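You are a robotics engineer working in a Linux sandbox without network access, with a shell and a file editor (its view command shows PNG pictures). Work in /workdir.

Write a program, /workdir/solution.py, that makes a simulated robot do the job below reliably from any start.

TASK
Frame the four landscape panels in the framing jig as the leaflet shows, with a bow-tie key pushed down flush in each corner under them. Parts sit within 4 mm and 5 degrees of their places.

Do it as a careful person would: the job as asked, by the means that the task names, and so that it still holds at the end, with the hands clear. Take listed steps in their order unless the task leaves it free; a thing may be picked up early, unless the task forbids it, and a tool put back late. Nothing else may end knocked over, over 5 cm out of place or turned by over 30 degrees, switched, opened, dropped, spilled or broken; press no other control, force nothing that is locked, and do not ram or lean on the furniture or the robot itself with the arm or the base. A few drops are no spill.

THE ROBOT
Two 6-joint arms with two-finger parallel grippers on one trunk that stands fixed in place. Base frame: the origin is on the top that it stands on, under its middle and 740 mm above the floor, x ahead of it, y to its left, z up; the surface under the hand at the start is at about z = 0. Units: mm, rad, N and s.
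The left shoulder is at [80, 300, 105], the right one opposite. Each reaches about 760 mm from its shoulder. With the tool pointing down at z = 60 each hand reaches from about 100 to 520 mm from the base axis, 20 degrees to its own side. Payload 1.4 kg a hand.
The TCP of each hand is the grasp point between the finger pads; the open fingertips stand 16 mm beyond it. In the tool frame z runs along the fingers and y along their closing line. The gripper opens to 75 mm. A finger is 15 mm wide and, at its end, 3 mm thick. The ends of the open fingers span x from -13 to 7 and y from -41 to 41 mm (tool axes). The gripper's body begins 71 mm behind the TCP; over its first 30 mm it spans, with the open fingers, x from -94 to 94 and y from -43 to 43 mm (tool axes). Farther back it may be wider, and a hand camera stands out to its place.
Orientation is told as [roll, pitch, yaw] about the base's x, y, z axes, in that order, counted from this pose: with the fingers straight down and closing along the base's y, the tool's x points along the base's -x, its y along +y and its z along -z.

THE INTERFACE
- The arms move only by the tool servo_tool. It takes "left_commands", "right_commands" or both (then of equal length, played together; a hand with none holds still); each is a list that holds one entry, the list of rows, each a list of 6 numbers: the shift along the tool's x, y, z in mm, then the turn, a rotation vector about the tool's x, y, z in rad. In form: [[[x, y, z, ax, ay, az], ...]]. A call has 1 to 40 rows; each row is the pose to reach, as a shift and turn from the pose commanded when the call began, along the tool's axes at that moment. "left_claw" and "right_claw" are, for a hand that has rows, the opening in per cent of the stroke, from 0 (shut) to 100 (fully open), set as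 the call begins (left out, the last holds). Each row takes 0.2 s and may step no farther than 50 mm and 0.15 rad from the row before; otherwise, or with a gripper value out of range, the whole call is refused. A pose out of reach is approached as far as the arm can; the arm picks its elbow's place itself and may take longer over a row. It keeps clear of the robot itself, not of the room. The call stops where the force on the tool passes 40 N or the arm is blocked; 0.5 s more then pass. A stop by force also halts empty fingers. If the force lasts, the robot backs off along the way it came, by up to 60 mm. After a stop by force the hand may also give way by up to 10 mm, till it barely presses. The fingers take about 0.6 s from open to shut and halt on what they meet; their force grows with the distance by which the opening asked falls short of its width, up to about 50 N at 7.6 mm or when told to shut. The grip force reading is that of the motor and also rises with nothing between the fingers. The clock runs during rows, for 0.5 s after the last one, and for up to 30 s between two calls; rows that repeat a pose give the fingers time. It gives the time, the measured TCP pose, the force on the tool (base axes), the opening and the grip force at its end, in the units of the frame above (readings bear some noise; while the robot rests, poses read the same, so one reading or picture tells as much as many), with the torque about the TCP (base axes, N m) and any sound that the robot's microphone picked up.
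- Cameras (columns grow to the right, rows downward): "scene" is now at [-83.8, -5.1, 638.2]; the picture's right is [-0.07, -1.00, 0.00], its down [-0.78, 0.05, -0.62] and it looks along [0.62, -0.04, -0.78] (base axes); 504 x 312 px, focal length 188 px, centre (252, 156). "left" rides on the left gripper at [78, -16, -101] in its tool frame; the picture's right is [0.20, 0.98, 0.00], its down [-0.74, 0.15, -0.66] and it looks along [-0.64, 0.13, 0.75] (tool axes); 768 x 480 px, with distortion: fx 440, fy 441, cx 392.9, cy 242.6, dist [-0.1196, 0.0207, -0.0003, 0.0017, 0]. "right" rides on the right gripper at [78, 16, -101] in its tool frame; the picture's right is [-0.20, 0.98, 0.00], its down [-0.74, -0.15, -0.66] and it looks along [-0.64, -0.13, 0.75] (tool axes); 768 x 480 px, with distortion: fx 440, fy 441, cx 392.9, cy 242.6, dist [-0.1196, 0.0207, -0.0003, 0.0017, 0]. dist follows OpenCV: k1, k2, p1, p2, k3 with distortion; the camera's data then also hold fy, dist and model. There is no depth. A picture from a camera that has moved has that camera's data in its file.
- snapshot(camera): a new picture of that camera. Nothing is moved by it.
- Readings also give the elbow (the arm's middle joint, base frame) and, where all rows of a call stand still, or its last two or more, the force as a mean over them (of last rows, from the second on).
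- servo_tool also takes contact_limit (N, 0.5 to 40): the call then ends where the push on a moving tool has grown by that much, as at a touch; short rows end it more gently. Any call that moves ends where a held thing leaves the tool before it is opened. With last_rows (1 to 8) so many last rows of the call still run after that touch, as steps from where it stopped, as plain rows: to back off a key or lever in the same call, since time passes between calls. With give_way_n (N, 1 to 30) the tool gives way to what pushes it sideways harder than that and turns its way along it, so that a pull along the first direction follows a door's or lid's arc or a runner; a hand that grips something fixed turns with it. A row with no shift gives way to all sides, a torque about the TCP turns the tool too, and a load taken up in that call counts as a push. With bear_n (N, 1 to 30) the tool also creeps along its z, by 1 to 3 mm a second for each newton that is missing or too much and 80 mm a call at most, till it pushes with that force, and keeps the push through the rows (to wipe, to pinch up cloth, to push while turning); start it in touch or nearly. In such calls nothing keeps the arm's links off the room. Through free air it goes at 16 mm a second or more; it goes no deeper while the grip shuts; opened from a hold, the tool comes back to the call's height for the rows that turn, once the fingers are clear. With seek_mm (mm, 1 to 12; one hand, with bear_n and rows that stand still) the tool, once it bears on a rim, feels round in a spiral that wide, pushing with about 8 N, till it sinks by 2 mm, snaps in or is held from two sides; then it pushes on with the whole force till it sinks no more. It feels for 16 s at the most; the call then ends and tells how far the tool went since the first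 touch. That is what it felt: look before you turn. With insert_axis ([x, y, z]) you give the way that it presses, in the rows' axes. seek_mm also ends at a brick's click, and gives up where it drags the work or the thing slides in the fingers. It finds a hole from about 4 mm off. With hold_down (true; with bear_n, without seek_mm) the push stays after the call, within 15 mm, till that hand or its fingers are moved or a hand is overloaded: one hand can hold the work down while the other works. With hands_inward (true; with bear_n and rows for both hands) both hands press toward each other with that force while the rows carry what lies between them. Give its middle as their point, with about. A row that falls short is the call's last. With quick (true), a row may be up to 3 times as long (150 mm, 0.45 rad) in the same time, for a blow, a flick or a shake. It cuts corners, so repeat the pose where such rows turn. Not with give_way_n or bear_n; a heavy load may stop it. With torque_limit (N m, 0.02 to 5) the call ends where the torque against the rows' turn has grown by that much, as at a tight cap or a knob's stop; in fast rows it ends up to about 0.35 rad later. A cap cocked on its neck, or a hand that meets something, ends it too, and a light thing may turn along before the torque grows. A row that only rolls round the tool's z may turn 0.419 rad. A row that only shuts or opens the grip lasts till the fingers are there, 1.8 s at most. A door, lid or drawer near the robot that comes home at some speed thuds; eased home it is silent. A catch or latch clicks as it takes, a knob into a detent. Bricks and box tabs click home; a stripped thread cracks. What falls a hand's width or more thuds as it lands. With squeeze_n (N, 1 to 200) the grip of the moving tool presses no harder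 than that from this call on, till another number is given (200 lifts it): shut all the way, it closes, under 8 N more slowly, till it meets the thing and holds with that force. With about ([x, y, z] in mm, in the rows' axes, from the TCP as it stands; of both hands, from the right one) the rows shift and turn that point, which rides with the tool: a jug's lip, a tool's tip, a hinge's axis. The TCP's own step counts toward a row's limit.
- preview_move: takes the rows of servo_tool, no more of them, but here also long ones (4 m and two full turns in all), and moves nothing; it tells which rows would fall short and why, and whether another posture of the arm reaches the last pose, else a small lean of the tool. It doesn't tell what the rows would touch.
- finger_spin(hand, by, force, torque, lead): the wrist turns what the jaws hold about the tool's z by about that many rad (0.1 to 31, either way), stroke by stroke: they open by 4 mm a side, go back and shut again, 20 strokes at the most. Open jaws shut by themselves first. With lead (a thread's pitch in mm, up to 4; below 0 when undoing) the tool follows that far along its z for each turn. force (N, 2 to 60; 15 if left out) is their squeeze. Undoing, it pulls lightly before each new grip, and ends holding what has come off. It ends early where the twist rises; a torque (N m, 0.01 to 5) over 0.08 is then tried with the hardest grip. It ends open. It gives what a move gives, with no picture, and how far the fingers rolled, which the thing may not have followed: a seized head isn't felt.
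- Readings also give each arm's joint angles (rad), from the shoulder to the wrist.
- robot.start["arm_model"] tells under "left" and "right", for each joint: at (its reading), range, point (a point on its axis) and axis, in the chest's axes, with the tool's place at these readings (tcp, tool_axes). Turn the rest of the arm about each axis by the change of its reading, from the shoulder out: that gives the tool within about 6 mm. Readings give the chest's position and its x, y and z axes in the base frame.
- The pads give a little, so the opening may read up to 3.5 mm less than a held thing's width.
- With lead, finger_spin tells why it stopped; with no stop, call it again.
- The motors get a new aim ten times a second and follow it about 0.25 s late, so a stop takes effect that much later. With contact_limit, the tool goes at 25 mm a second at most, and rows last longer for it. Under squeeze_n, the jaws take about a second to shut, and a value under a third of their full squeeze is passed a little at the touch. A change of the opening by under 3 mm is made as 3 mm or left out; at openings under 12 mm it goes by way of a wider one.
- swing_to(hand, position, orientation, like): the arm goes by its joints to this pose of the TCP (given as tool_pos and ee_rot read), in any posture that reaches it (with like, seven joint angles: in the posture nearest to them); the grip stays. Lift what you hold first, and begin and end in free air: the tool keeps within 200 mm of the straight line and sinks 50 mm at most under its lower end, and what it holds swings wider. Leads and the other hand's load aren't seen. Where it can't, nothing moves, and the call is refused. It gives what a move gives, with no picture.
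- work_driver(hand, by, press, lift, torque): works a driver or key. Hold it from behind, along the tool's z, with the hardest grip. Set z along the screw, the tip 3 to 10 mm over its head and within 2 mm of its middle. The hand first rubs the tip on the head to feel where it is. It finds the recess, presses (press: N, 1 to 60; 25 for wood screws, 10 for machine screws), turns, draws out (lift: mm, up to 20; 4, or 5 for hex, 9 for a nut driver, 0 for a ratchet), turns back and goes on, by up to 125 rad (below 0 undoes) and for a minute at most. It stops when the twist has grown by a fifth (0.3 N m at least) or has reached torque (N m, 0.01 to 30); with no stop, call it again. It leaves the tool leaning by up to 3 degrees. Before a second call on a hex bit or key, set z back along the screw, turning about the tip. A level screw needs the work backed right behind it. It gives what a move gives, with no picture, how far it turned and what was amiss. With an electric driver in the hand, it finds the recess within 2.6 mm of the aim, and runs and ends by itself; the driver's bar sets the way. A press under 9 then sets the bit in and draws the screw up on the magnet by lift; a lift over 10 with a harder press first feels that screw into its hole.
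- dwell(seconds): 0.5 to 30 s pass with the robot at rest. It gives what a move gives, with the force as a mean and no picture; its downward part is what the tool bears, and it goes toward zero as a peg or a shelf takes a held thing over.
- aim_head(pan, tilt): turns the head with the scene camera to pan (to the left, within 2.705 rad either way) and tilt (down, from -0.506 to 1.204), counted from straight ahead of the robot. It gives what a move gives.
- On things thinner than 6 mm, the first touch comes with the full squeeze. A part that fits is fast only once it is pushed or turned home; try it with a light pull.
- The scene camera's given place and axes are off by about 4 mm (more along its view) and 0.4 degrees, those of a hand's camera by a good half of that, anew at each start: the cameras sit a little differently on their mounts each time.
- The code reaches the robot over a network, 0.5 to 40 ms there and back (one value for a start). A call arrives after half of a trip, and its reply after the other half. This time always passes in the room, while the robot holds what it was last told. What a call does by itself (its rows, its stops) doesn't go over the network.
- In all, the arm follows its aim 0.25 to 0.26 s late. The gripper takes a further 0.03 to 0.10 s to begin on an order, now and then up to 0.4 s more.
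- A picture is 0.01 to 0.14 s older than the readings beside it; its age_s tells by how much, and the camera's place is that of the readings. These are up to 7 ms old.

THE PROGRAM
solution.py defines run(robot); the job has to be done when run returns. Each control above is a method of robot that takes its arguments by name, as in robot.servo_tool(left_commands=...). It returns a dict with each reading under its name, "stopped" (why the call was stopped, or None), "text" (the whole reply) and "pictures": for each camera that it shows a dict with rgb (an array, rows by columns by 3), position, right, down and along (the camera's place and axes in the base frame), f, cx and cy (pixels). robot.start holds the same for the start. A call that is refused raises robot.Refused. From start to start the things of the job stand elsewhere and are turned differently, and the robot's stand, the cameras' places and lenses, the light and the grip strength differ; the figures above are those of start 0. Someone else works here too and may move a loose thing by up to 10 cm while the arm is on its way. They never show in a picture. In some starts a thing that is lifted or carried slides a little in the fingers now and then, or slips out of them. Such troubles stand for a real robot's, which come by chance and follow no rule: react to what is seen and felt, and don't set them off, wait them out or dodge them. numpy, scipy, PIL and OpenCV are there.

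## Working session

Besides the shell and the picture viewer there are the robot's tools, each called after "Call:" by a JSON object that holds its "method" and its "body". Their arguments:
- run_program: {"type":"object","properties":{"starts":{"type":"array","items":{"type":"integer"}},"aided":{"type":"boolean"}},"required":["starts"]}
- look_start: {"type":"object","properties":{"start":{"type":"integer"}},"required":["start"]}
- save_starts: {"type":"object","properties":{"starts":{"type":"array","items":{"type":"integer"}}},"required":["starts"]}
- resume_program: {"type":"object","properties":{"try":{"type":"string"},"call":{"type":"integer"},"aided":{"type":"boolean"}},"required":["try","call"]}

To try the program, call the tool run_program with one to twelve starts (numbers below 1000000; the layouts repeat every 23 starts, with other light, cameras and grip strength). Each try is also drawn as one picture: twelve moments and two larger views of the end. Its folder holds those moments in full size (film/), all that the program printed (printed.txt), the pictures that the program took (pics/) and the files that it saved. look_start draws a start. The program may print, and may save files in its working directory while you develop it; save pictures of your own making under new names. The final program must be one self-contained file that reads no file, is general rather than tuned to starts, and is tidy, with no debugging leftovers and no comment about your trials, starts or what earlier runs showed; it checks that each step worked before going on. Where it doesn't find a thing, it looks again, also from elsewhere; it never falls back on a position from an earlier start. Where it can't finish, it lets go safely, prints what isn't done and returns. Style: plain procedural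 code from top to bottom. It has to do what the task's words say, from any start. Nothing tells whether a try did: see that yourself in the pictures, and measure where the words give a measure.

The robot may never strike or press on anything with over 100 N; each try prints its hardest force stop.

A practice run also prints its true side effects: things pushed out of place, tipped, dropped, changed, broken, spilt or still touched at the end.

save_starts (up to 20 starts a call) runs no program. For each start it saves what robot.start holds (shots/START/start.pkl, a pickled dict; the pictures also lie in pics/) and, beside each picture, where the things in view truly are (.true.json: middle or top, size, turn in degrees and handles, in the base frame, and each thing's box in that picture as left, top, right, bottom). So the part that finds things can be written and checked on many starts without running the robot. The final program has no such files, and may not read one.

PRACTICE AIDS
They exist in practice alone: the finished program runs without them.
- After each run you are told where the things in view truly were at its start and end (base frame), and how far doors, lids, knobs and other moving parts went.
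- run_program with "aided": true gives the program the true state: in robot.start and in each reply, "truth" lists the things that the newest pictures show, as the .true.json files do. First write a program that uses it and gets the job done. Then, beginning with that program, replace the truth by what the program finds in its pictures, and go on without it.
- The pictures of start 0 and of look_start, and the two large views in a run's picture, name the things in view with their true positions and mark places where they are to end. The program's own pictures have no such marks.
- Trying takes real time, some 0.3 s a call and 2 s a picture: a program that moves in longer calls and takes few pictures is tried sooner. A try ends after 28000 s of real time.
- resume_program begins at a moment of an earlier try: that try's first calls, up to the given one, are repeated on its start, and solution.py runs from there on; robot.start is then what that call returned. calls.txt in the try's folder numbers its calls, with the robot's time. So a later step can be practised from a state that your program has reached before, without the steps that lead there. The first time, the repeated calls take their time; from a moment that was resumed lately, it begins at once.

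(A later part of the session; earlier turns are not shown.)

```bash
cd /workdir && ls && cat build.sh && wc -l src/* && cat src/s1_geom.py
```

```text
build.sh
dev
pics
runs
shots
solution.py
src
start0
tab.py
#!/bin/bash
cd /workdir; cat src/s[1-9]_*.py > /tmp/core.py
if [ "$1" = final ]; then cp /tmp/core.py solution.py; else cat /tmp/core.py src/dbg.py $@ > solution.py; fi
python3 -c "exec(open('/workdir/solution.py').read())" && wc -l solution.py
  139 src/dbg.py
  305 src/s1_geom.py
  215 src/s2_vis.py
  286 src/s3_world.py
  193 src/s4_move.py
  134 src/s5_plan.py
  186 src/s6_task.py
 1458 total
"""Frame four landscape panels: rails into the jig, bow-tie keys into the corners, panels onto the pegs.

Parts are found by fitting their known shapes to the pictures. The same fits calibrate the arms and
steer every pick and placement. Units are mm and rad; a pose is a 4 x 4 matrix in the base frame.
"""
import itertools

import numpy as np
from PIL import Image, ImageDraw
from scipy import ndimage
from scipy.spatial import ConvexHull
from scipy.spatial.transform import Rotation

# ---------------------------------------------------------------- poses

UP = np.array([0.0, 0.0, 1.0])
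DOWNWARD = np.diag([-1.0, 1.0, -1.0])


def turn(vector):
    angle = np.linalg.norm(vector)
    x, y, z = np.asarray(vector) / (angle + 1e-30)
    cross = np.array([[0, -z, y], [z, 0, -x], [-y, x, 0]])
    return np.eye(3) + np.sin(angle) * cross + (1 - np.cos(angle)) * cross @ cross


def turn_of(matrix):
    return Rotation.from_matrix(matrix[:3, :3]).as_rotvec()


def pose(position=(0, 0, 0), rotation=np.eye(3)):
    result = np.eye(4)
    result[:3, :3], result[:3, 3] = rotation, position
    return result


def level(x, y, z, yaw=0.0):
    return pose([x, y, z], turn(UP * yaw))


def inverse(frame):
    return pose(-frame[:3, :3].T @ frame[:3, 3], frame[:3, :3].T)


def apply(frame, points):
    return np.asarray(points) @ frame[:3, :3].T + frame[:3, 3]


def yaw_of(frame):
    return np.arctan2(frame[1, 0] - frame[0, 1], frame[0, 0] + frame[1, 1])


def tilt_of(frame):
    return np.arccos(np.clip(frame[2, 2], -1, 1))


def wrap(angle):
    return (angle + np.pi) % (2 * np.pi) - np.pi


def moved(frame, shift=(0, 0, 0), twist=(0, 0, 0), about=None):
    """The frame turned about a point (its own origin if none is given) and shifted, in base axes."""
    about = frame[:3, 3] if about is None else about
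    rotation = turn(twist)
    return pose(about + shift - rotation @ about, rotation) @ frame


def change(start, end):
    """The shift and twist that take one frame to another."""
    return np.r_[end[:3, 3] - start[:3, 3], turn_of(end[:3, :3] @ start[:3, :3].T)]


def distance(a, b):
    return np.linalg.norm(a[:3, 3] - b[:3, 3])


# ---------------------------------------------------------------- arm kinematics

SIDE = {'left': 1, 'right': -1}
JOINT_LOW = np.array([-2.583, -1.536, 0.035, -1.536, 0.035, -2.059])
JOINT_HIGH = np.array([3.019, 2.059, 3.054, 1.536, 3.107, 2.059])


def arm_base(hand):
    return np.array([60.0, 300 * SIDE[hand], 0])


def chain(hand, joints):
    """The tool pose, and a point and the direction of every joint axis."""
    side = SIDE[hand]
    points = arm_base(hand) + [[0, 0, 0], [20, 0, 105], [20, 0, 369], [-40, 0, 614], [-40, 0, 688], [-40, 0, 688]]
    axes = np.array([[0, 0, -side], [0, 1, 0], [0, 1, 0], [0, 1, 0], [-side, 0, 0], [0, 1, 0.0]])
    frame = np.eye(4)
    for i, angle in enumerate(joints):
        rotation = turn(axes[i] * angle)
        step = pose(points[i] - rotation @ points[i], rotation)
        points[i], axes[i] = apply(frame, points[i]), frame[:3, :3] @ axes[i]
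        frame = frame @ step
    return frame @ pose([64, 133.7 * side, 688], [[1, 0, 0], [0, 0, -side], [0, side, 0]]), points, axes


def forward(hand, joints):
    return chain(hand, joints)[0]


def wrist_of(tool):
    return apply(tool, [-44, 0, -166.3])


def joints_for(hand, tool):
    """Joint angles for a tool pose, or None if it is beyond reach."""
    side, x_axis, z_axis = SIDE[hand], tool[:3, 0], tool[:3, 2]
    wrist = wrist_of(tool) - arm_base(hand)
    azimuth = np.arctan2(wrist[1], wrist[0])
    outward = np.array([np.cos(azimuth), np.sin(azimuth), 0])
    swing = np.arccos(np.clip(-side * (z_axis[1] * outward[0] - z_axis[0] * outward[1]), -1, 1))
    slope = np.arctan2(z_axis @ outward, z_axis[2]) % (2 * np.pi)
    out, high = np.hypot(*wrist[:2]) - 20 - 74 * np.sin(slope), wrist[2] - 105 - 74 * np.cos(slope)
    upper, lower = 264, np.hypot(60, 245)
    cosine = (out ** 2 + high ** 2 - upper ** 2 - lower ** 2) / (2 * upper * lower)
    if abs(cosine) > 1:
        return None
    bend = np.arccos(cosine)
    shoulder = np.arctan2(out, high) - np.arctan2(lower * np.sin(bend), upper + lower * cosine)
    elbow = bend + np.arctan2(60, 245)
    hinge = np.cos(slope) * outward - np.sin(slope) * UP
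    roll = -side * np.arctan2(-hinge @ tool[:3, 1], hinge @ x_axis)
    return np.array([-side * azimuth, shoulder, elbow, slope - shoulder - elbow, swing, roll])


def reserve(hand, tool):
    """How far the pose is from a joint limit or a stretched elbow; negative when out of reach."""
    joints = joints_for(hand, tool)
    if joints is None:
        return -1.0
    return min((joints - JOINT_LOW).min(), (JOINT_HIGH - joints).min(), (joints[2] - 0.45) / 2)


def tool_pose(position, yaw, pitch=0.0):
    return pose(position, turn(UP * yaw) @ turn([0, pitch, 0]) @ DOWNWARD)


# ---------------------------------------------------------------- shapes

PLATE_TOP, BOARD_TOP, LEDGE_TOP, RAIL_TOP, PANEL_TOP, KEY_TOP = 13.6, 9.0, 18.0, 36.0, 24.0, 15.0
RAIL_HALF = {'long': 143.0, 'short': 98.0}
WALL, NOTCH_AT = 9.8, 43.6
FINGER_TIP = 15.0
PANEL_ORDER = ('green', 'yellow', 'orange', 'blue')
PANEL_PITCH = 62.0
SUPPORTS = ('jig', 'board')
PATCHES = {  # place along the panel, half width and colour of each patch of its picture
    'green': [(-64, 22, (50, 105, 52)), (-26, 22, (95, 155, 68)), (14, 22, (180, 212, 150)), (66, 22, (180, 210, 152))],
    'yellow': [(-68, 22, (150, 130, 40)), (-30, 22, (210, 168, 40)), (52, 7, (215, 115, 55)), (24, 22, (235, 224, 145))],
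    'orange': [(-62, 22, (135, 50, 35)), (-10, 22, (212, 122, 50)), (42, 7, (165, 48, 45)), (67, 22, (228, 180, 135))],
    'blue': [(-68, 22, (58, 86, 148)), (-40, 22, (103, 153, 208)), (0, 12, (226, 232, 240)), (66, 22, (168, 196, 224))],
}
RAIL_COLOUR, BLOCK_COLOUR = (138, 93, 45), (195, 160, 118)
PLATE_COLOUR, BOARD_COLOUR, KEY_COLOUR = (68, 70, 74), (72, 96, 84), (22, 22, 22)


def ring_of(points):
    return list(zip(points, np.roll(points, -1, axis=0)))


def lifted(outline, z):
    return np.c_[np.array(outline, float), np.full(len(outline), z)]


def prism(outline, low, high):
    return np.r_[lifted(outline, low), lifted(outline, high)]


def prism_edges(corners):
    low, high = np.split(corners, 2)
    return ring_of(low) + ring_of(high) + list(zip(low, high))


def box(x, y, low, high):
    return prism([(x, y), (-x, y), (-x, -y), (x, -y)], low, high)


def planes_of(solids):
    """Face equations of convex solids, padded to one array."""
    faces = [np.unique(ConvexHull(solid).equations.round(5), axis=0) for solid in solids]
    most = max(map(len, faces))
    return np.array([face[np.arange(most) % len(face)] for face in faces])


def placed_planes(shape, frame):
    return shape['planes'] @ inverse(frame)


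def gap_to(planes, points):
    """Roughly the distance of each point from the nearest solid; negative inside."""
    return (planes[..., :3] @ points.T + planes[..., 3:]).max(1).min(0)


def hidden(planes, eye, points, slack=0.25):
    """Which points are hidden from the eye by one of the solids."""
    at_eye = (planes[..., :3] @ eye + planes[..., 3] + slack)[..., None]
    at_point = planes[..., :3] @ points.T + planes[..., 3:] + slack
    share = at_eye / np.where(at_eye == at_point, 1e-9, at_eye - at_point)
    enter = np.where(at_eye > 0, np.where(at_point > 0, 2, share), 0).max(1)
    leave = np.where((at_eye <= 0) & (at_point > 0), share, 1).min(1)
    return (enter < leave).any(0)


def scatter(corners, count, margin=0.0):
    low, high = corners.min(0) - margin, corners.max(0) + margin
    return low + (high - low) * (np.arange(1, count + 1)[:, None] * [0.8191725, 0.6710436, 0.5497005] % 1)


def make_shape(solids, edges, paint, margin):
    """Solids and edges, points of known colour, and points just outside that should not have it."""
    planes, corners = planes_of(solids), np.vstack(solids)
    inside = np.vstack([points for points, _ in paint])
    tint = np.concatenate([np.full(len(points), i) for i, (points, _) in enumerate(paint)])
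    around = scatter(corners, 20000, margin)
    gap = gap_to(planes, around)
    around = around[(gap > margin / 5) & (gap < margin) & (around[:, 2] > 0) & (around[:, 2] < corners[:, 2].max())][:300]
    nearest = np.linalg.norm(around[:, None] - inside, axis=2).argmin(1)
    return dict(solids=solids, planes=planes, corners=corners, edges=np.array(edges, float), inside=inside, around=around,
                colours=[colour for _, colour in paint], inside_tint=tint, around_tint=tint[nearest])


def filling(solids, count):
    points = scatter(np.vstack(solids), 20000)
    return points[gap_to(planes_of(solids), points) < -0.3][:count]


def rim(x, y, z, count):
    points = scatter(box(x - 2, y - 2, z, z), 10 * count)
    return points[(abs(points[:, 0]) > x - 14) | (abs(points[:, 1]) > y - 14)][:count]


def jig_shape():
    profile = [(0, PLATE_TOP), (11.5, PLATE_TOP), (11.5, 26), (2.4, 26), (0, 20)]
    blocks = []
    for sx, sy in itertools.product((1, -1), repeat=2):
        blocks.append(np.array([(sx * x, sy * (99.3 + out), z) for x in (103.4, 139.5) for out, z in profile]))
        blocks.append(np.array([(sx * (144.3 + out), sy * y, z) for y in (58.4, 94.5) for out, z in profile]))
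    plate = box(162, 117, 0, PLATE_TOP)
    edges = ring_of(plate[4:]) + [edge for block in blocks for edge in prism_edges(block)]
    dark = rim(162, 117, PLATE_TOP, 300)
    dark = dark[gap_to(planes_of(blocks), dark) > 5][:120]
    wood = np.vstack([filling([block], 14) for block in blocks])
    return make_shape([plate] + blocks, edges, [(dark, PLATE_COLOUR), (wood, BLOCK_COLOUR)], 10)


def board_shape():
    slab = box(145, 155, 0, BOARD_TOP)
    return make_shape([slab], ring_of(slab[4:]), [(rim(145, 155, BOARD_TOP, 200), BOARD_COLOUR)], 12)


def rail_shape(half):
    """A mitred rail along x: the wall at y = -24, the ledge inward of it, half a bow-tie notch at each end."""
    def notch(end):
        steps = [(-4.5, 0), (-7.47, 12.25), (7.47, 12.25), (4.5, 0)]
        return [(end * (half - (NOTCH_AT + along + deep) / 2 ** 0.5), -24 + (NOTCH_AT + along - deep) / 2 ** 0.5)
                for along, deep in steps]
    inner, right, left = WALL - 24, notch(1), notch(-1)
    wall = [(half, -24), (half - WALL, inner), (WALL - half, inner), (-half, -24)]
    foot = [(half, -24), (half - 48, 24), (48 - half, 24), (-half, -24)]
    ledge = [wall[1]] + right + foot[1:3] + left[::-1] + [wall[2]]
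    edges = ring_of(lifted(wall, RAIL_TOP)) + ring_of(lifted(ledge, LEDGE_TOP)) + ring_of(lifted(foot, 0))
    for outline, low, high in [(wall[::3], 0, RAIL_TOP), (wall[1:3], LEDGE_TOP, RAIL_TOP),
                               (foot[1:3], 0, LEDGE_TOP), (right + left, 3, LEDGE_TOP)]:
        edges += list(zip(lifted(outline, low), lifted(outline, high)))
    parts = [[(right[1][0], inner), right[1], right[2], (right[2][0], 24), (left[2][0], 24), left[2], left[1], (left[1][0], inner)]]
    for cut, near, far in ((right, wall[1], foot[1]), (left, wall[2], foot[2])):
        parts += [[near, cut[0], cut[1], (cut[1][0], inner)], [cut[2], cut[3], far, (cut[2][0], 24)]]
    solids = [prism(wall, 0, RAIL_TOP), prism(foot, 0, 3)] + [prism(part, 0, LEDGE_TOP) for part in parts]
    return make_shape(solids, edges, [(filling(solids, 200), RAIL_COLOUR)], 8)


def key_shape():
    outline = [(12, 7), (0, 4.1), (-12, 7), (-12, -7), (0, -4.1), (12, -7)]
    solids = [prism(outline[1:5], 0, KEY_TOP), prism(outline[4:] + outline[:2], 0, KEY_TOP)]
    return make_shape(solids, prism_edges(prism(outline, 0, KEY_TOP)), [(filling(solids, 150), KEY_COLOUR)], 5)


def panel_shape(patches):
    """A panel along y, with its sun toward +y."""
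    slab = box(25, 76, 0, PANEL_TOP)
    paint = [(scatter(box(half, 7, PANEL_TOP, PANEL_TOP), 2 * half + 6) + [0, y, 0], colour) for y, half, colour in patches]
    return make_shape([slab], prism_edges(slab), paint, 8)


def finger_solids(width):
    """Both fingers in the tool frame at this opening, each in three tapering pieces."""
    sections = [(14, 6.1, -5.8, -0.15, 2.85), (-12.7, 6.2, -29.4, 0.7, 7.6), (-55, 6.4, -65.5, 3.4, 25.2), (-80, 6.4, -94, 3.4, 26)]
    solids = []
    for side in (1, -1):
        cuts = np.array([[(front, inner, z), (front, outer, z), (back, inner + 3, z), (back, inner, z)]
                         for z, front, back, inner, outer in sections])
        cuts[..., 1] = side * (cuts[..., 1] + width / 2)
        solids += [cuts[i:i + 2].reshape(-1, 3) for i in range(3)]
    return solids


SHAPES = dict(jig=jig_shape(), board=board_shape(), key=key_shape(),
              **{kind: rail_shape(half) for kind, half in RAIL_HALF.items()},
              **{kind: panel_shape(patches) for kind, patches in PATCHES.items()})
```

```bash
cd /workdir && cat src/s2_vis.py src/s3_world.py
```

```text
# ---------------------------------------------------------------- pictures

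def project(view, points):
    """Pixels and depths of base-frame points."""
    local = (points - view['pose'][:3, 3].astype(points.dtype)) @ view['pose'][:3, :3].astype(points.dtype)
    depth = np.maximum(local[..., 2], 1)
    x, y = local[..., 0] / depth, local[..., 1] / depth
    k1, k2, p1, p2, _ = view['dist']
    r2 = np.minimum(x * x + y * y, 3)
    gain = 1 + r2 * (k1 + r2 * k2)
    x, y = x * gain + 2 * p1 * x * y + p2 * (r2 + 2 * x * x), y * gain + 2 * p2 * x * y + p1 * (r2 + 2 * y * y)
    return np.stack([view['fx'] * x + view['cx'], view['fy'] * y + view['cy']], -1), depth


def cell_of(view, pixels):
    """Flat pixel indices; whatever lies outside lands on the border, which is never open."""
    rows, columns = view['open'].shape
    pixels = (pixels + 0.5).astype(np.int32)
    return np.clip(pixels[..., 1], 0, rows - 1) * columns + np.clip(pixels[..., 0], 0, columns - 1)


def in_sight(view, points):
    return view['open'].ravel()[cell_of(view, project(view, points)[0])]


def sample(image, pixels):
    rows, columns = image.shape[:2]
    x, y = np.clip(pixels[..., 0], 0, columns - 1.01), np.clip(pixels[..., 1], 0, rows - 1.01)
    index = y.astype(int) * columns + x.astype(int)
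    a, b = (x % 1)[..., None].astype(np.float32), (y % 1)[..., None].astype(np.float32)
    flat = image.reshape(rows * columns, -1)
    top = flat[index] * (1 - a) + flat[index + 1] * a
    return top + (flat[index + columns] * (1 - a) + flat[index + columns + 1] * a - top) * b


def white_of(rgb):
    """The colour of the table, which is the brightest grey thing that fills much of a picture."""
    pixels = rgb[::4, ::4].reshape(-1, 3).astype(float)
    grey = pixels[np.ptp(np.log(pixels + 8), axis=1) < 0.3]
    return np.median(grey[grey.sum(1) >= np.percentile(grey.sum(1), 65)], axis=0)


def tone_of(rgb):
    logs = np.log(np.asarray(rgb, np.float32) + 10)
    return logs[..., 0] - logs[..., 1], logs[..., 2] - logs[..., 1], logs[..., 1]


def make_view(picture, camera_pose, white):
    image = ndimage.gaussian_filter(picture['rgb'].astype(np.float32), (0.6, 0.6, 0))
    opened = np.zeros(image.shape[:2], bool)
    opened[3:-3, 3:-3] = True
    return dict(image=image, tone=tone_of(image * (200 / white)), open=opened, maps={}, pose=camera_pose,
                fx=float(picture['f']), fy=float(picture.get('fy', picture['f'])), cx=float(picture['cx']),
                cy=float(picture['cy']), dist=[float(k) for k in picture.get('dist', [0] * 5)])


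def given_pose(picture):
    left, _, right = np.linalg.svd(np.array([picture['right'], picture['down'], picture['along']]).T)
    return pose(picture['position'], left @ right)


def cover(view, solids, margin):
    """Closes the parts of the picture that show these convex solids."""
    mask = Image.new('L', view['open'].shape[::-1])
    for solid in solids:
        pixels, depth = project(view, solid)
        if depth.min() > 15:
            outline = [tuple(p) for p in pixels[ConvexHull(pixels, qhull_options='QJ').vertices].tolist()]
            ImageDraw.Draw(mask).polygon(outline, fill=1)
    view['open'] = view['open'] & (ndimage.maximum_filter(np.array(mask), 2 * margin + 1) == 0)


def likeness(view, colour):
    """For every pixel, from 0 to 1, how much it looks like this colour in some light."""
    if colour not in view['maps']:
        red, blue, light = (seen - wanted for seen, wanted in zip(view['tone'], tone_of(colour)))
        hue = np.array(tone_of(colour)[:2])
        strength = np.linalg.norm(hue)
        a, b = hue / strength if strength > 0 else (1, 0)
        if colour == KEY_COLOUR:
            light = np.maximum(light, 0) * 0.8
        misfit = (((red * a + blue * b) / (0.11 + 0.3 * strength)) ** 2
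                  + ((blue * a - red * b) / (0.11 + 0.04 * strength)) ** 2 + (light / 0.6) ** 2)
        view['maps'][colour] = np.exp(-misfit / 2).ravel().astype(np.float32)
    return view['maps'][colour]


def colour_match(view, shape, frame, shifts, screens=None):
    """For each shift, how well the colours fit the shape there, and how much of it is in sight."""
    eye, count = view['pose'][:3, 3], len(shape['inside'])
    points = apply(frame, np.r_[shape['inside'], shape['around']])
    keep = np.r_[np.ones(count, bool), ~hidden(placed_planes(shape, frame), eye, 2 * points[count:] - eye, -1)]
    if screens is not None:
        keep &= ~hidden(screens, eye, points)
    cells = cell_of(view, project(view, (points[keep] + shifts[:, None]).astype(np.float32))[0])
    tints = np.r_[shape['inside_tint'], shape['around_tint']][keep]
    alike = np.zeros(cells.shape, np.float32)
    for i, colour in enumerate(shape['colours']):
        alike[:, tints == i] = likeness(view, colour)[cells[:, tints == i]]
    seen, inner = view['open'].ravel()[cells], keep[:count].sum()
    means = [(alike[:, part] * seen[:, part]).sum(1) / (seen[:, part].sum(1) + 6) for part in (slice(inner), slice(inner, None))]
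    return means[0] - 0.8 * means[1], seen[:, :inner].sum(1) / count


def grid(span, step):
    ticks = np.arange(-round(span / step), round(span / step) + 1) * step
    return np.array([(x, y, 0) for x in ticks for y in ticks], float)


def scan(view, shape, frame, span, swing, screens=None):
    """The pose within this span and swing about the vertical at which the colours fit best, and that fit."""
    size = np.ptp(shape['corners'], axis=0).max()
    for step, pull in ((span / 6, 0.04), (span / 18, 0.01)):
        shifts, found = grid(span, step), []
        turns = int(np.ceil(swing / min(0.3, 3.5 * step / size)))
        for yaw in np.linspace(-swing, swing, 2 * turns + 1):
            turned = moved(frame, twist=UP * yaw)
            match, share = colour_match(view, shape, turned, shifts, screens)
            merit = match * np.sqrt(np.minimum(share + 0.3, 1)) - pull * ((shifts ** 2).sum(1) / span ** 2 + (yaw / (swing + 0.1)) ** 2)
            best = merit.argmax()
            found.append((merit[best], match[best], moved(turned, shifts[best])))
        _, match, frame = max(found, key=lambda entry: entry[0])
        span, swing = step, swing / max(turns, 1)
    return frame, match


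def edge_points(view, edges, screens, spacing=4.0):
    """Points on the visible stretches of these base-frame edges, a few pixels apart, with their directions."""
    ends, depth = project(view, edges)
    lengths = np.linalg.norm(edges[:, 1] - edges[:, 0], axis=1)
    extent = np.where(depth.min(1) > 30, np.linalg.norm(ends[:, 1] - ends[:, 0], axis=1), 600)
    counts = np.minimum((extent - 3) / spacing, 6 + extent / (2.5 * spacing)).clip(0, 70).astype(int)
    index = np.repeat(np.arange(len(edges)), counts)
    share = (np.arange(len(index)) - np.repeat(np.cumsum(counts) - counts, counts) + 1) / (counts[index] + 1)
    span = edges[index, 1] - edges[index, 0]
    points, directions = edges[index, 0] + span * share[:, None], span / lengths[index, None]
    keep = in_sight(view, points) & (project(view, points)[1] > 30)
    keep[keep] = ~hidden(screens, view['pose'][:3, 3], points[keep])
    return points[keep], directions[keep]


def edge_offsets(view, points, directions, reach):
    """How far across each model edge the picture's edge lies, how clear it is, and the pixels per mm of motion."""
    pixels = project(view, points)[0]
    slopes = np.stack([(project(view, points + 0.1 * axis)[0] - pixels) / 0.1 for axis in np.eye(3)], -1)
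    along = np.einsum('nij,nj->ni', slopes, directions)
    along /= np.linalg.norm(along, axis=1, keepdims=True) + 1e-9
    across = along[:, ::-1] * [-1, 1]
    steps = np.arange(-reach - 1.4, reach + 1.41, 0.7)
    line = pixels[:, None] + steps[:, None] * across[:, None]
    profile = sum(sample(view['image'], line + side * along[:, None]) for side in (-1.5, 0, 1.5)) / 3
    slope = np.linalg.norm(profile[:, 2:] - profile[:, :-2], axis=2)
    clear = slope[:, 1:-1] * 8 / np.sqrt(profile[:, 2:-2].mean(2) + 10)
    peaks = (slope[:, 1:-1] >= slope[:, :-2]) & (slope[:, 1:-1] > slope[:, 2:]) & view['open'].ravel()[cell_of(view, line[:, 2:-2])]
    merit = peaks * (np.minimum(clear, 14) + 0.05 * clear) * np.exp(-(steps[2:-2] / reach) ** 2)
    row, best = np.arange(len(points)), merit.argmax(1)
    before, peak, after = (slope[row, best + i] for i in range(3))
    offsets = steps[best + 2] + 0.35 * np.clip((before - after) / np.minimum(before - 2 * peak + after, -1e-6), -1, 1)
    return offsets, peaks[row, best] * np.clip((clear[row, best] - 2) / 7, 0, 1), np.einsum('ni,nij->nj', across, slopes)


def stack_planes(groups):
    most = max(group.shape[1] for group in groups)
    return np.concatenate([group[:, np.arange(most) % group.shape[1]] for group in groups])


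def screens_for(thing, others):
    """The solids that can hide a thing. Loose parts are taken a little larger, so that touching edges are left out."""
    groups = [placed_planes(other['shape'], other['pose']) - [0, 0, 0, 0 if other['kind'] in SUPPORTS else 1.7]
              for other in others if other is not thing and other['kind'] != 'board']
    return stack_planes(groups + [np.array([[[0, 0, 0, 1.0]]])])


def fit_edges(view, things, priors, covariance, others=(), reaches=(7, 5, 4, 3, 2, 2)):
    """Moves the camera and the things, as far as the covariance about their priors allows, until the edges agree."""
    stiffness = np.linalg.inv(covariance + 1e-10 * np.eye(len(covariance)))
    for count, reach in enumerate(reaches):
        if count % 3 == 0:
            local = []
            for thing in things:
                screens = stack_planes([placed_planes(thing['shape'], thing['pose']), screens_for(thing, others)])
                points, directions = edge_points(view, apply(thing['pose'], thing['shape']['edges']), screens)
                local.append((apply(inverse(thing['pose']), points), directions @ thing['pose'][:3, :3]))
            owner = np.concatenate([np.full(len(points), i) for i, (points, _) in enumerate(local)])
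        frames = [view['pose']] + [thing['pose'] for thing in things]
        points = np.vstack([apply(frame, own[0]) for frame, own in zip(frames[1:], local)])
        directions = np.vstack([own[1] @ frame[:3, :3].T for frame, own in zip(frames[1:], local)])
        offsets, clear, slopes = edge_offsets(view, points, directions, reach)
        design = np.zeros((len(points), len(frames), 6))
        for i, frame in enumerate(frames):
            mine = owner == i - 1 if i else slice(None)
            design[mine, i] = np.c_[slopes[mine], np.cross(points[mine] - frame[:3, 3], slopes[mine])] * (1 if i else -1)
        design = design.reshape(len(points), len(covariance))
        pull = stiffness @ np.concatenate([change(frame, prior) for frame, prior in zip(frames, priors)])
        misses = offsets
        for _ in range(4):
            weights = clear / (1 + (misses / (0.25 * reach)) ** 2) ** 1.5
            information = (design.T * weights) @ design + stiffness
            step = np.linalg.solve(information, (design.T * weights) @ offsets + pull)
            misses = offsets - design @ step
        frames = [moved(frame, own[:3], own[3:]) for frame, own in zip(frames, step.reshape(-1, 6))]
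        view['pose'] = frames[0]
        for thing, frame in zip(things, frames[1:]):
            thing['pose'] = frame
    for i, thing in enumerate(things):
        agree = (clear * (abs(misses) < 1))[owner == i]
        thing['support'], thing['agreement'] = agree.sum(), agree.sum() / (len(agree) + 5)
    return np.linalg.inv(information)


def fit_alone(view, thing, give, others=(), reaches=(7, 5, 4, 3, 2, 2)):
    """Fits one thing with the camera held still."""
    fit_edges(dict(view), [thing], [view['pose'], thing['pose']], np.diag(np.r_[np.zeros(6), give] ** 2), others, reaches)


# ---------------------------------------------------------------- what is known about the arms and the parts

ARMS, THINGS, STATE = {}, [], {}
ARM_DOUBT = np.array([0.015, 0.02, 0.02, 0.025, 0.025, 0.06, 3, 3, 2])
PLAY = np.array([1.2, 1.2, 1.0, 0.005, 0.005, 0.004])
WORK_AREA = (20, 530, -720, 520)


class Trouble(Exception):
    """A step did not go as planned."""


def camera_mount(hand):
    side = SIDE[hand]
    axes = [[0.2028 * side, -0.7385, -0.6430], [0.9792, 0.1530 * side, 0.1332 * side], [0, -0.6566, 0.7542]]
    return pose([78.3, -16 * side, -100.3], Rotation.from_matrix(axes).as_matrix())


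def read_pose(reply, hand):
    return pose(reply[hand + '_tool_pos'], Rotation.from_euler('xyz', reply[hand + '_ee_rot']).as_matrix() @ DOWNWARD)


def note_reading(reply):
    for hand, arm in ARMS.items():
        if hand + '_tool_pos' in reply:
            joints = joints_for(hand, read_pose(reply, hand))
            arm['joints'] = np.delete(reply[hand + '_joint angles'], 2) if joints is None else joints
            arm['width'], arm['squeeze'] = reply[hand + '_grip_width'], reply[hand + '_finger_force']


def begin(robot):
    """Each arm has nine errors to be learnt: six joint offsets and a shift of its base."""
    THINGS.clear()
    STATE.update(covariance=np.diag(np.r_[ARM_DOUBT, ARM_DOUBT] ** 2), white={})
    for i, hand in enumerate(SIDE):
        ARMS[hand] = dict(slot=np.arange(9) + 9 * i, errors=np.zeros(9), local=np.eye(4), mount=camera_mount(hand),
                          command=read_pose(robot.start, hand), lag=np.zeros(6), held=None, parked=False)
    note_reading(robot.start)


def tool_of(hand):
    """Where the tool truly is: the reading, the learnt errors and what the last picture showed beyond them."""
    arm = ARMS[hand]
    return arm['local'] @ moved(forward(hand, arm['joints'] + arm['errors'][:6]), arm['errors'][6:])


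def motor_joints(hand, tool):
    """The readings at which the tool is truly at this pose."""
    arm = ARMS[hand]
    joints = joints_for(hand, moved(inverse(arm['local']) @ tool, -arm['errors'][6:]))
    if joints is None:
        raise Trouble('a pose is out of reach')
    return joints - arm['errors'][:6]


def add_thing(kind, frame, doubt):
    size = len(STATE['covariance'])
    STATE['covariance'] = np.pad(STATE['covariance'], (0, 6))
    THINGS.append(dict(kind=kind, shape=SHAPES[kind], slot=np.arange(6) + size, placed=False))
    put(THINGS[-1], frame, doubt)
    return THINGS[-1]


def put(thing, frame, doubt):
    """Believes the thing to be at this pose, this surely, whatever was believed before."""
    slot, covariance = thing['slot'], STATE['covariance']
    covariance[slot], covariance[:, slot] = 0, 0
    covariance[slot, slot] = np.square(doubt)
    thing['pose'] = frame


def loosen(thing, doubt):
    STATE['covariance'][thing['slot'], thing['slot']] += np.square(doubt)


def forget(thing):
    THINGS[:] = [other for other in THINGS if other is not thing]


def resting(*kinds):
    held = [arm['held'] for arm in ARMS.values()]
    return [thing for thing in THINGS if (not kinds or thing['kind'] in kinds) and all(thing is not other for other in held)]


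def solids_of(thing):
    return [apply(thing['pose'], solid) for solid in thing['shape']['solids']]


def middle_of(thing):
    corners = thing['shape']['corners']
    return apply(thing['pose'], (corners.min(0) + corners.max(0)) / 2)


def floor_at(points):
    """The height of the table, a board or the jig's plate under each point."""
    heights = np.zeros(len(points))
    for thing in resting(*SUPPORTS):
        top = thing['shape']['solids'][0].max(0)
        heights[(abs(apply(inverse(thing['pose']), points)[:, :2]) < top[:2]).all(1)] = top[2]
    return heights


def robot_solids(own=None):
    """Rough blocks around the post and the arms; of a camera's own arm only the base."""
    def link(a, b, radius):
        ball = radius * scatter(box(1, 1, -1, 1), 40)
        ball *= radius / np.linalg.norm(ball, axis=1, keepdims=True)
        return [np.r_[ball + a + (b - a) * i / 4, ball + a + (b - a) * (i + 1) / 4] for i in range(4)]
    solids = link(np.array([0.0, 0, 10]), np.array([-40.0, 0, 60]), 58)
    for hand, arm in ARMS.items():
        tool, points, _ = chain(hand, arm['joints'])
        solids += [box(40, 105, 0, 10) + arm_base(hand)] + link(points[0], points[1], 48)
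        if hand != own:
            neck = apply(tool, [0, 0, -90])
            solids += link(points[1], points[2], 36) + link(points[2], points[3], 48) + link(points[3], points[4], 45)
            solids += link(points[4], neck, 45) + link(apply(tool, [-70, 0, -90]), apply(tool, [85, 0, -105]), 45)
            solids += [apply(tool, solid) for solid in finger_solids(arm['width'])]
    return solids


def white_for(camera, picture):
    """The camera's colour cast is taken once, from a picture that shows much of the table."""
    return STATE['white'].setdefault(camera, white_of(picture['rgb']))


def scene_view(picture):
    view = make_view(picture, given_pose(picture), white_of(picture['rgb']))
    cover(view, robot_solids(), 1)
    return view


def calibrate_mount(robot, hand):
    """Finds where the camera sits on the hand from the outline of the open fingers."""
    picture = robot.snapshot(camera=hand)['pictures'][hand]
    solids = finger_solids(ARMS[hand]['width'])
    edges = [(piece[i], piece[i + 4]) for piece in solids[:2] + solids[3:5] for i in (1, 3)]
    edges += [(piece[0], piece[i]) for piece in solids[::3] for i in (1, 3)]
    fingers = dict(shape=dict(planes=planes_of(solids), edges=np.array(edges)), pose=np.eye(4))
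    view = make_view(picture, camera_mount(hand), white_for(hand, picture))
    view['open'][385:] = False
    dark = STATE['white'][hand].mean() * 0.42
    outline = dict(view, image=view['image'].max(2, keepdims=True).clip(dark, 1.4 * dark))
    doubt = np.diag(np.r_[4, 4, 4, 0.004, 0.004, 0.004, np.zeros(6)] ** 2)
    fit_edges(outline, [fingers], [camera_mount(hand), np.eye(4)], doubt, reaches=(30, 22, 15, 10, 6, 4))
    view['pose'] = outline['pose']
    fit_edges(view, [fingers], [camera_mount(hand), np.eye(4)], doubt, reaches=(4, 3, 2, 2))
    ARMS[hand]['mount'] = view['pose']
    return fingers['agreement'] > 0.6


def hand_view(robot, hand):
    """A new picture with the robot masked out. A held part is measured in the hand, then masked too."""
    arm = ARMS[hand]
    picture = robot.snapshot(camera=hand)['pictures'][hand]
    view = make_view(picture, arm['mount'], white_for(hand, picture))
    view['open'][400:] = False
    cover(view, finger_solids(arm['width']), 3)
    if arm['held'] is not None:
        measure_grip(view, arm['held'])
        cover(view, [apply(arm['held']['grip'], solid) for solid in arm['held']['shape']['solids']], 3)
    view['pose'] = tool_of(hand) @ arm['mount']
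    cover(view, robot_solids(hand), 3)
    return view


def measure_grip(view, thing):
    """Updates the pose of a held part in the tool frame. It can only slide and swing between the pads."""
    best = None
    for slide, sink in ((0, 0), (3, 0), (-3, 0), (0, 3), (-3, 4), (3, 4)):
        trial = dict(thing, pose=moved(thing['grip'], [slide, 0, sink]))
        fit_edges(dict(view), [trial], [view['pose'], thing['grip']],
                  np.diag(np.r_[np.zeros(6), 1.0, 0.5, 1.0, 0.02, 0.04, 0.015] ** 2))
        if best is None or trial['support'] > 1.15 * best['support']:
            best = trial
        if best['agreement'] > 0.7:
            break
    thing['agreement'] = best['agreement']
    if best['agreement'] > 0.35:
        thing['grip'] = best['pose']


def match_of(view, thing):
    match, share = colour_match(view, thing['shape'], thing['pose'], np.zeros((1, 3)), screens_for(thing, resting()))
    return match[0], share[0]


def update(view, hand, wanted=()):
    """Fits the camera and all things in sight to one picture and folds the result into the beliefs."""
    arm, things = ARMS[hand], resting()
    tool, points, axes = chain(hand, arm['joints'] + arm['errors'][:6])
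    expected = moved(tool, arm['errors'][6:]) @ arm['mount']
    for thing in things:
        thing['seen'] = False
        loosen(thing, np.array([1, 1, 0.1, 0.001, 0.001, 0.008]) * (0.03 if thing['kind'] == 'jig' else 0.4))
    before = {id(thing): thing['pose'] for thing in things}
    camera_rows = np.zeros((6, len(STATE['covariance'])))
    camera_rows[:, arm['slot']] = np.c_[np.c_[np.cross(axes, expected[:3, 3] - points), axes].T, np.eye(6, 3)]
    sighted = [thing for thing in things if match_of(view, thing)[1] > 0.12 and not thing.get('unsure')
               and (np.linalg.norm(middle_of(thing) - view['pose'][:3, 3]) < 420 or thing['kind'] in SUPPORTS)]
    for attempt in range(4):
        if not sighted:
            return
        rows = np.vstack([camera_rows] + [np.eye(camera_rows.shape[1])[thing['slot']] for thing in sighted])
        prior = rows @ STATE['covariance'] @ rows.T
        prior[:6, :6] += np.diag(PLAY ** 2)
        if attempt == 0:
            for i, thing in enumerate(sighted):
                line_up(view, thing, prior[np.ix_(*[np.r_[:6, 6 * i + 6:6 * i + 12]] * 2)], any(thing is other for other in wanted))
        priors = [expected] + [before[id(thing)] for thing in sighted]
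        posterior = fit_edges(view, sighted, priors, prior, things)
        poor = [thing for thing in sighted if thing['agreement'] < 0.4 or match_of(view, thing)[0] < 0.12]
        if not poor:
            break
        if attempt == 0:
            for thing in poor:
                thing['pose'] = scan(view, thing['shape'], before[id(thing)], 9, 0.07, screens_for(thing, things))[0]
        else:
            for thing in sighted if attempt == 3 else poor:
                thing['pose'] = before[id(thing)]
            sighted = [thing for thing in sighted if all(thing is not other for other in poor)]
    else:
        return
    frames = [view['pose']] + [thing['pose'] for thing in sighted]
    gain = STATE['covariance'] @ rows.T @ np.linalg.inv(prior + 1e-10 * np.eye(len(prior)))
    step = gain @ np.concatenate([change(a, b) for a, b in zip(priors, frames)])
    STATE['covariance'] -= gain @ (prior - posterior) @ gain.T
    for thing in things:
        thing['pose'] = moved(before[id(thing)], step[thing['slot'][:3]], step[thing['slot'][3:]])
    for other in ARMS.values():
        other['errors'] += step[other['slot']]
    for thing in sighted:
        thing['seen'] = True
    arm['local'] = np.eye(4)
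    arm['local'] = view['pose'] @ inverse(tool_of(hand) @ arm['mount'])


def line_up(view, thing, covariance, wanted):
    """Shifts a thing onto its colours in the picture, unless its place there is known well enough already."""
    lever = thing['pose'][:3, 3] - view['pose'][:3, 3]
    relative = np.c_[-np.eye(6), np.eye(6)]
    relative[:3, 3:6] = np.cross(np.eye(3), lever)
    doubt = np.sqrt(np.diag(relative @ covariance @ relative.T))
    if wanted or doubt[:2].max() > 3:
        span, swing = np.clip(2.5 * doubt[:2].max(), 6, 24), np.clip(2.5 * doubt[5], 0.03, 0.4)
        thing['pose'] = scan(view, thing['shape'], thing['pose'], span, swing, screens_for(thing, resting()))[0]


def look(robot, hand, *wanted):
    view = hand_view(robot, hand)
    update(view, hand, wanted)
    return view


def search(view, kind, area=WORK_AREA):
    """Poses anywhere in the area at which the picture looks like this kind of part, the best first."""
    shape = SHAPES[kind]
    size = np.ptp(shape['corners'], axis=0).max()
    step = np.clip(size / 22, 4, 12)
    nodes = np.array([(x, y, 0.0) for x in np.arange(*area[:2], step) for y in np.arange(*area[2:], step)])
    nodes[:, 2] = 0 if kind in SUPPORTS else floor_at(nodes)
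    tiles = (nodes[:, 0] // 200 * 50 + nodes[:, 1] // 200).astype(int)
    period = np.pi if kind in SUPPORTS + ('key',) else 2 * np.pi
    spacing = period / np.ceil(period / min(0.7, 3 * step / size))
    probes, found = np.linspace(0, len(shape['inside']) - 1, 16).astype(int), []
    for yaw in np.arange(0, period - 1e-6, spacing):
        cells = cell_of(view, project(view, (apply(level(0, 0, 0, yaw), shape['inside'][probes]) + nodes[:, None]).astype(np.float32))[0])
        alike = np.stack([likeness(view, shape['colours'][tint])[cells[:, i]] for i, tint in enumerate(shape['inside_tint'][probes])], 1)
        seen = view['open'].ravel()[cells]
        likely = (alike * seen).sum(1) / (seen.sum(1) + 3) > 0.27
        for tile in np.unique(tiles[likely]):
            shifts = nodes[likely & (tiles == tile)]
            middle = shifts.mean(0)
            match, share = colour_match(view, shape, level(*middle, yaw), shifts - middle)
            merit = match * np.sqrt(np.minimum(share + 0.3, 1))
            found += [(merit[i], level(*shifts[i], yaw)) for i in np.argsort(-merit)[:40 if kind == 'key' else 2]]
    tried, results = [], []
    for _, frame in sorted(found, key=lambda entry: -entry[0]):
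        if len(tried) < (14 if kind == 'key' else 7) and not any(
                distance(frame, other) < max(size / 5, 16) and (kind == 'key' or abs(wrap(yaw_of(frame) - yaw_of(other))) < 0.6) for other in tried):
            tried.append(frame)
            frame, match = scan(view, shape, frame, 1.5 * step, spacing)
            share = colour_match(view, shape, frame, np.zeros((1, 3)))[1][0]
            results.append((match * np.sqrt(min(share + 0.3, 1)), frame))
    return sorted(results, key=lambda entry: -entry[0])
```

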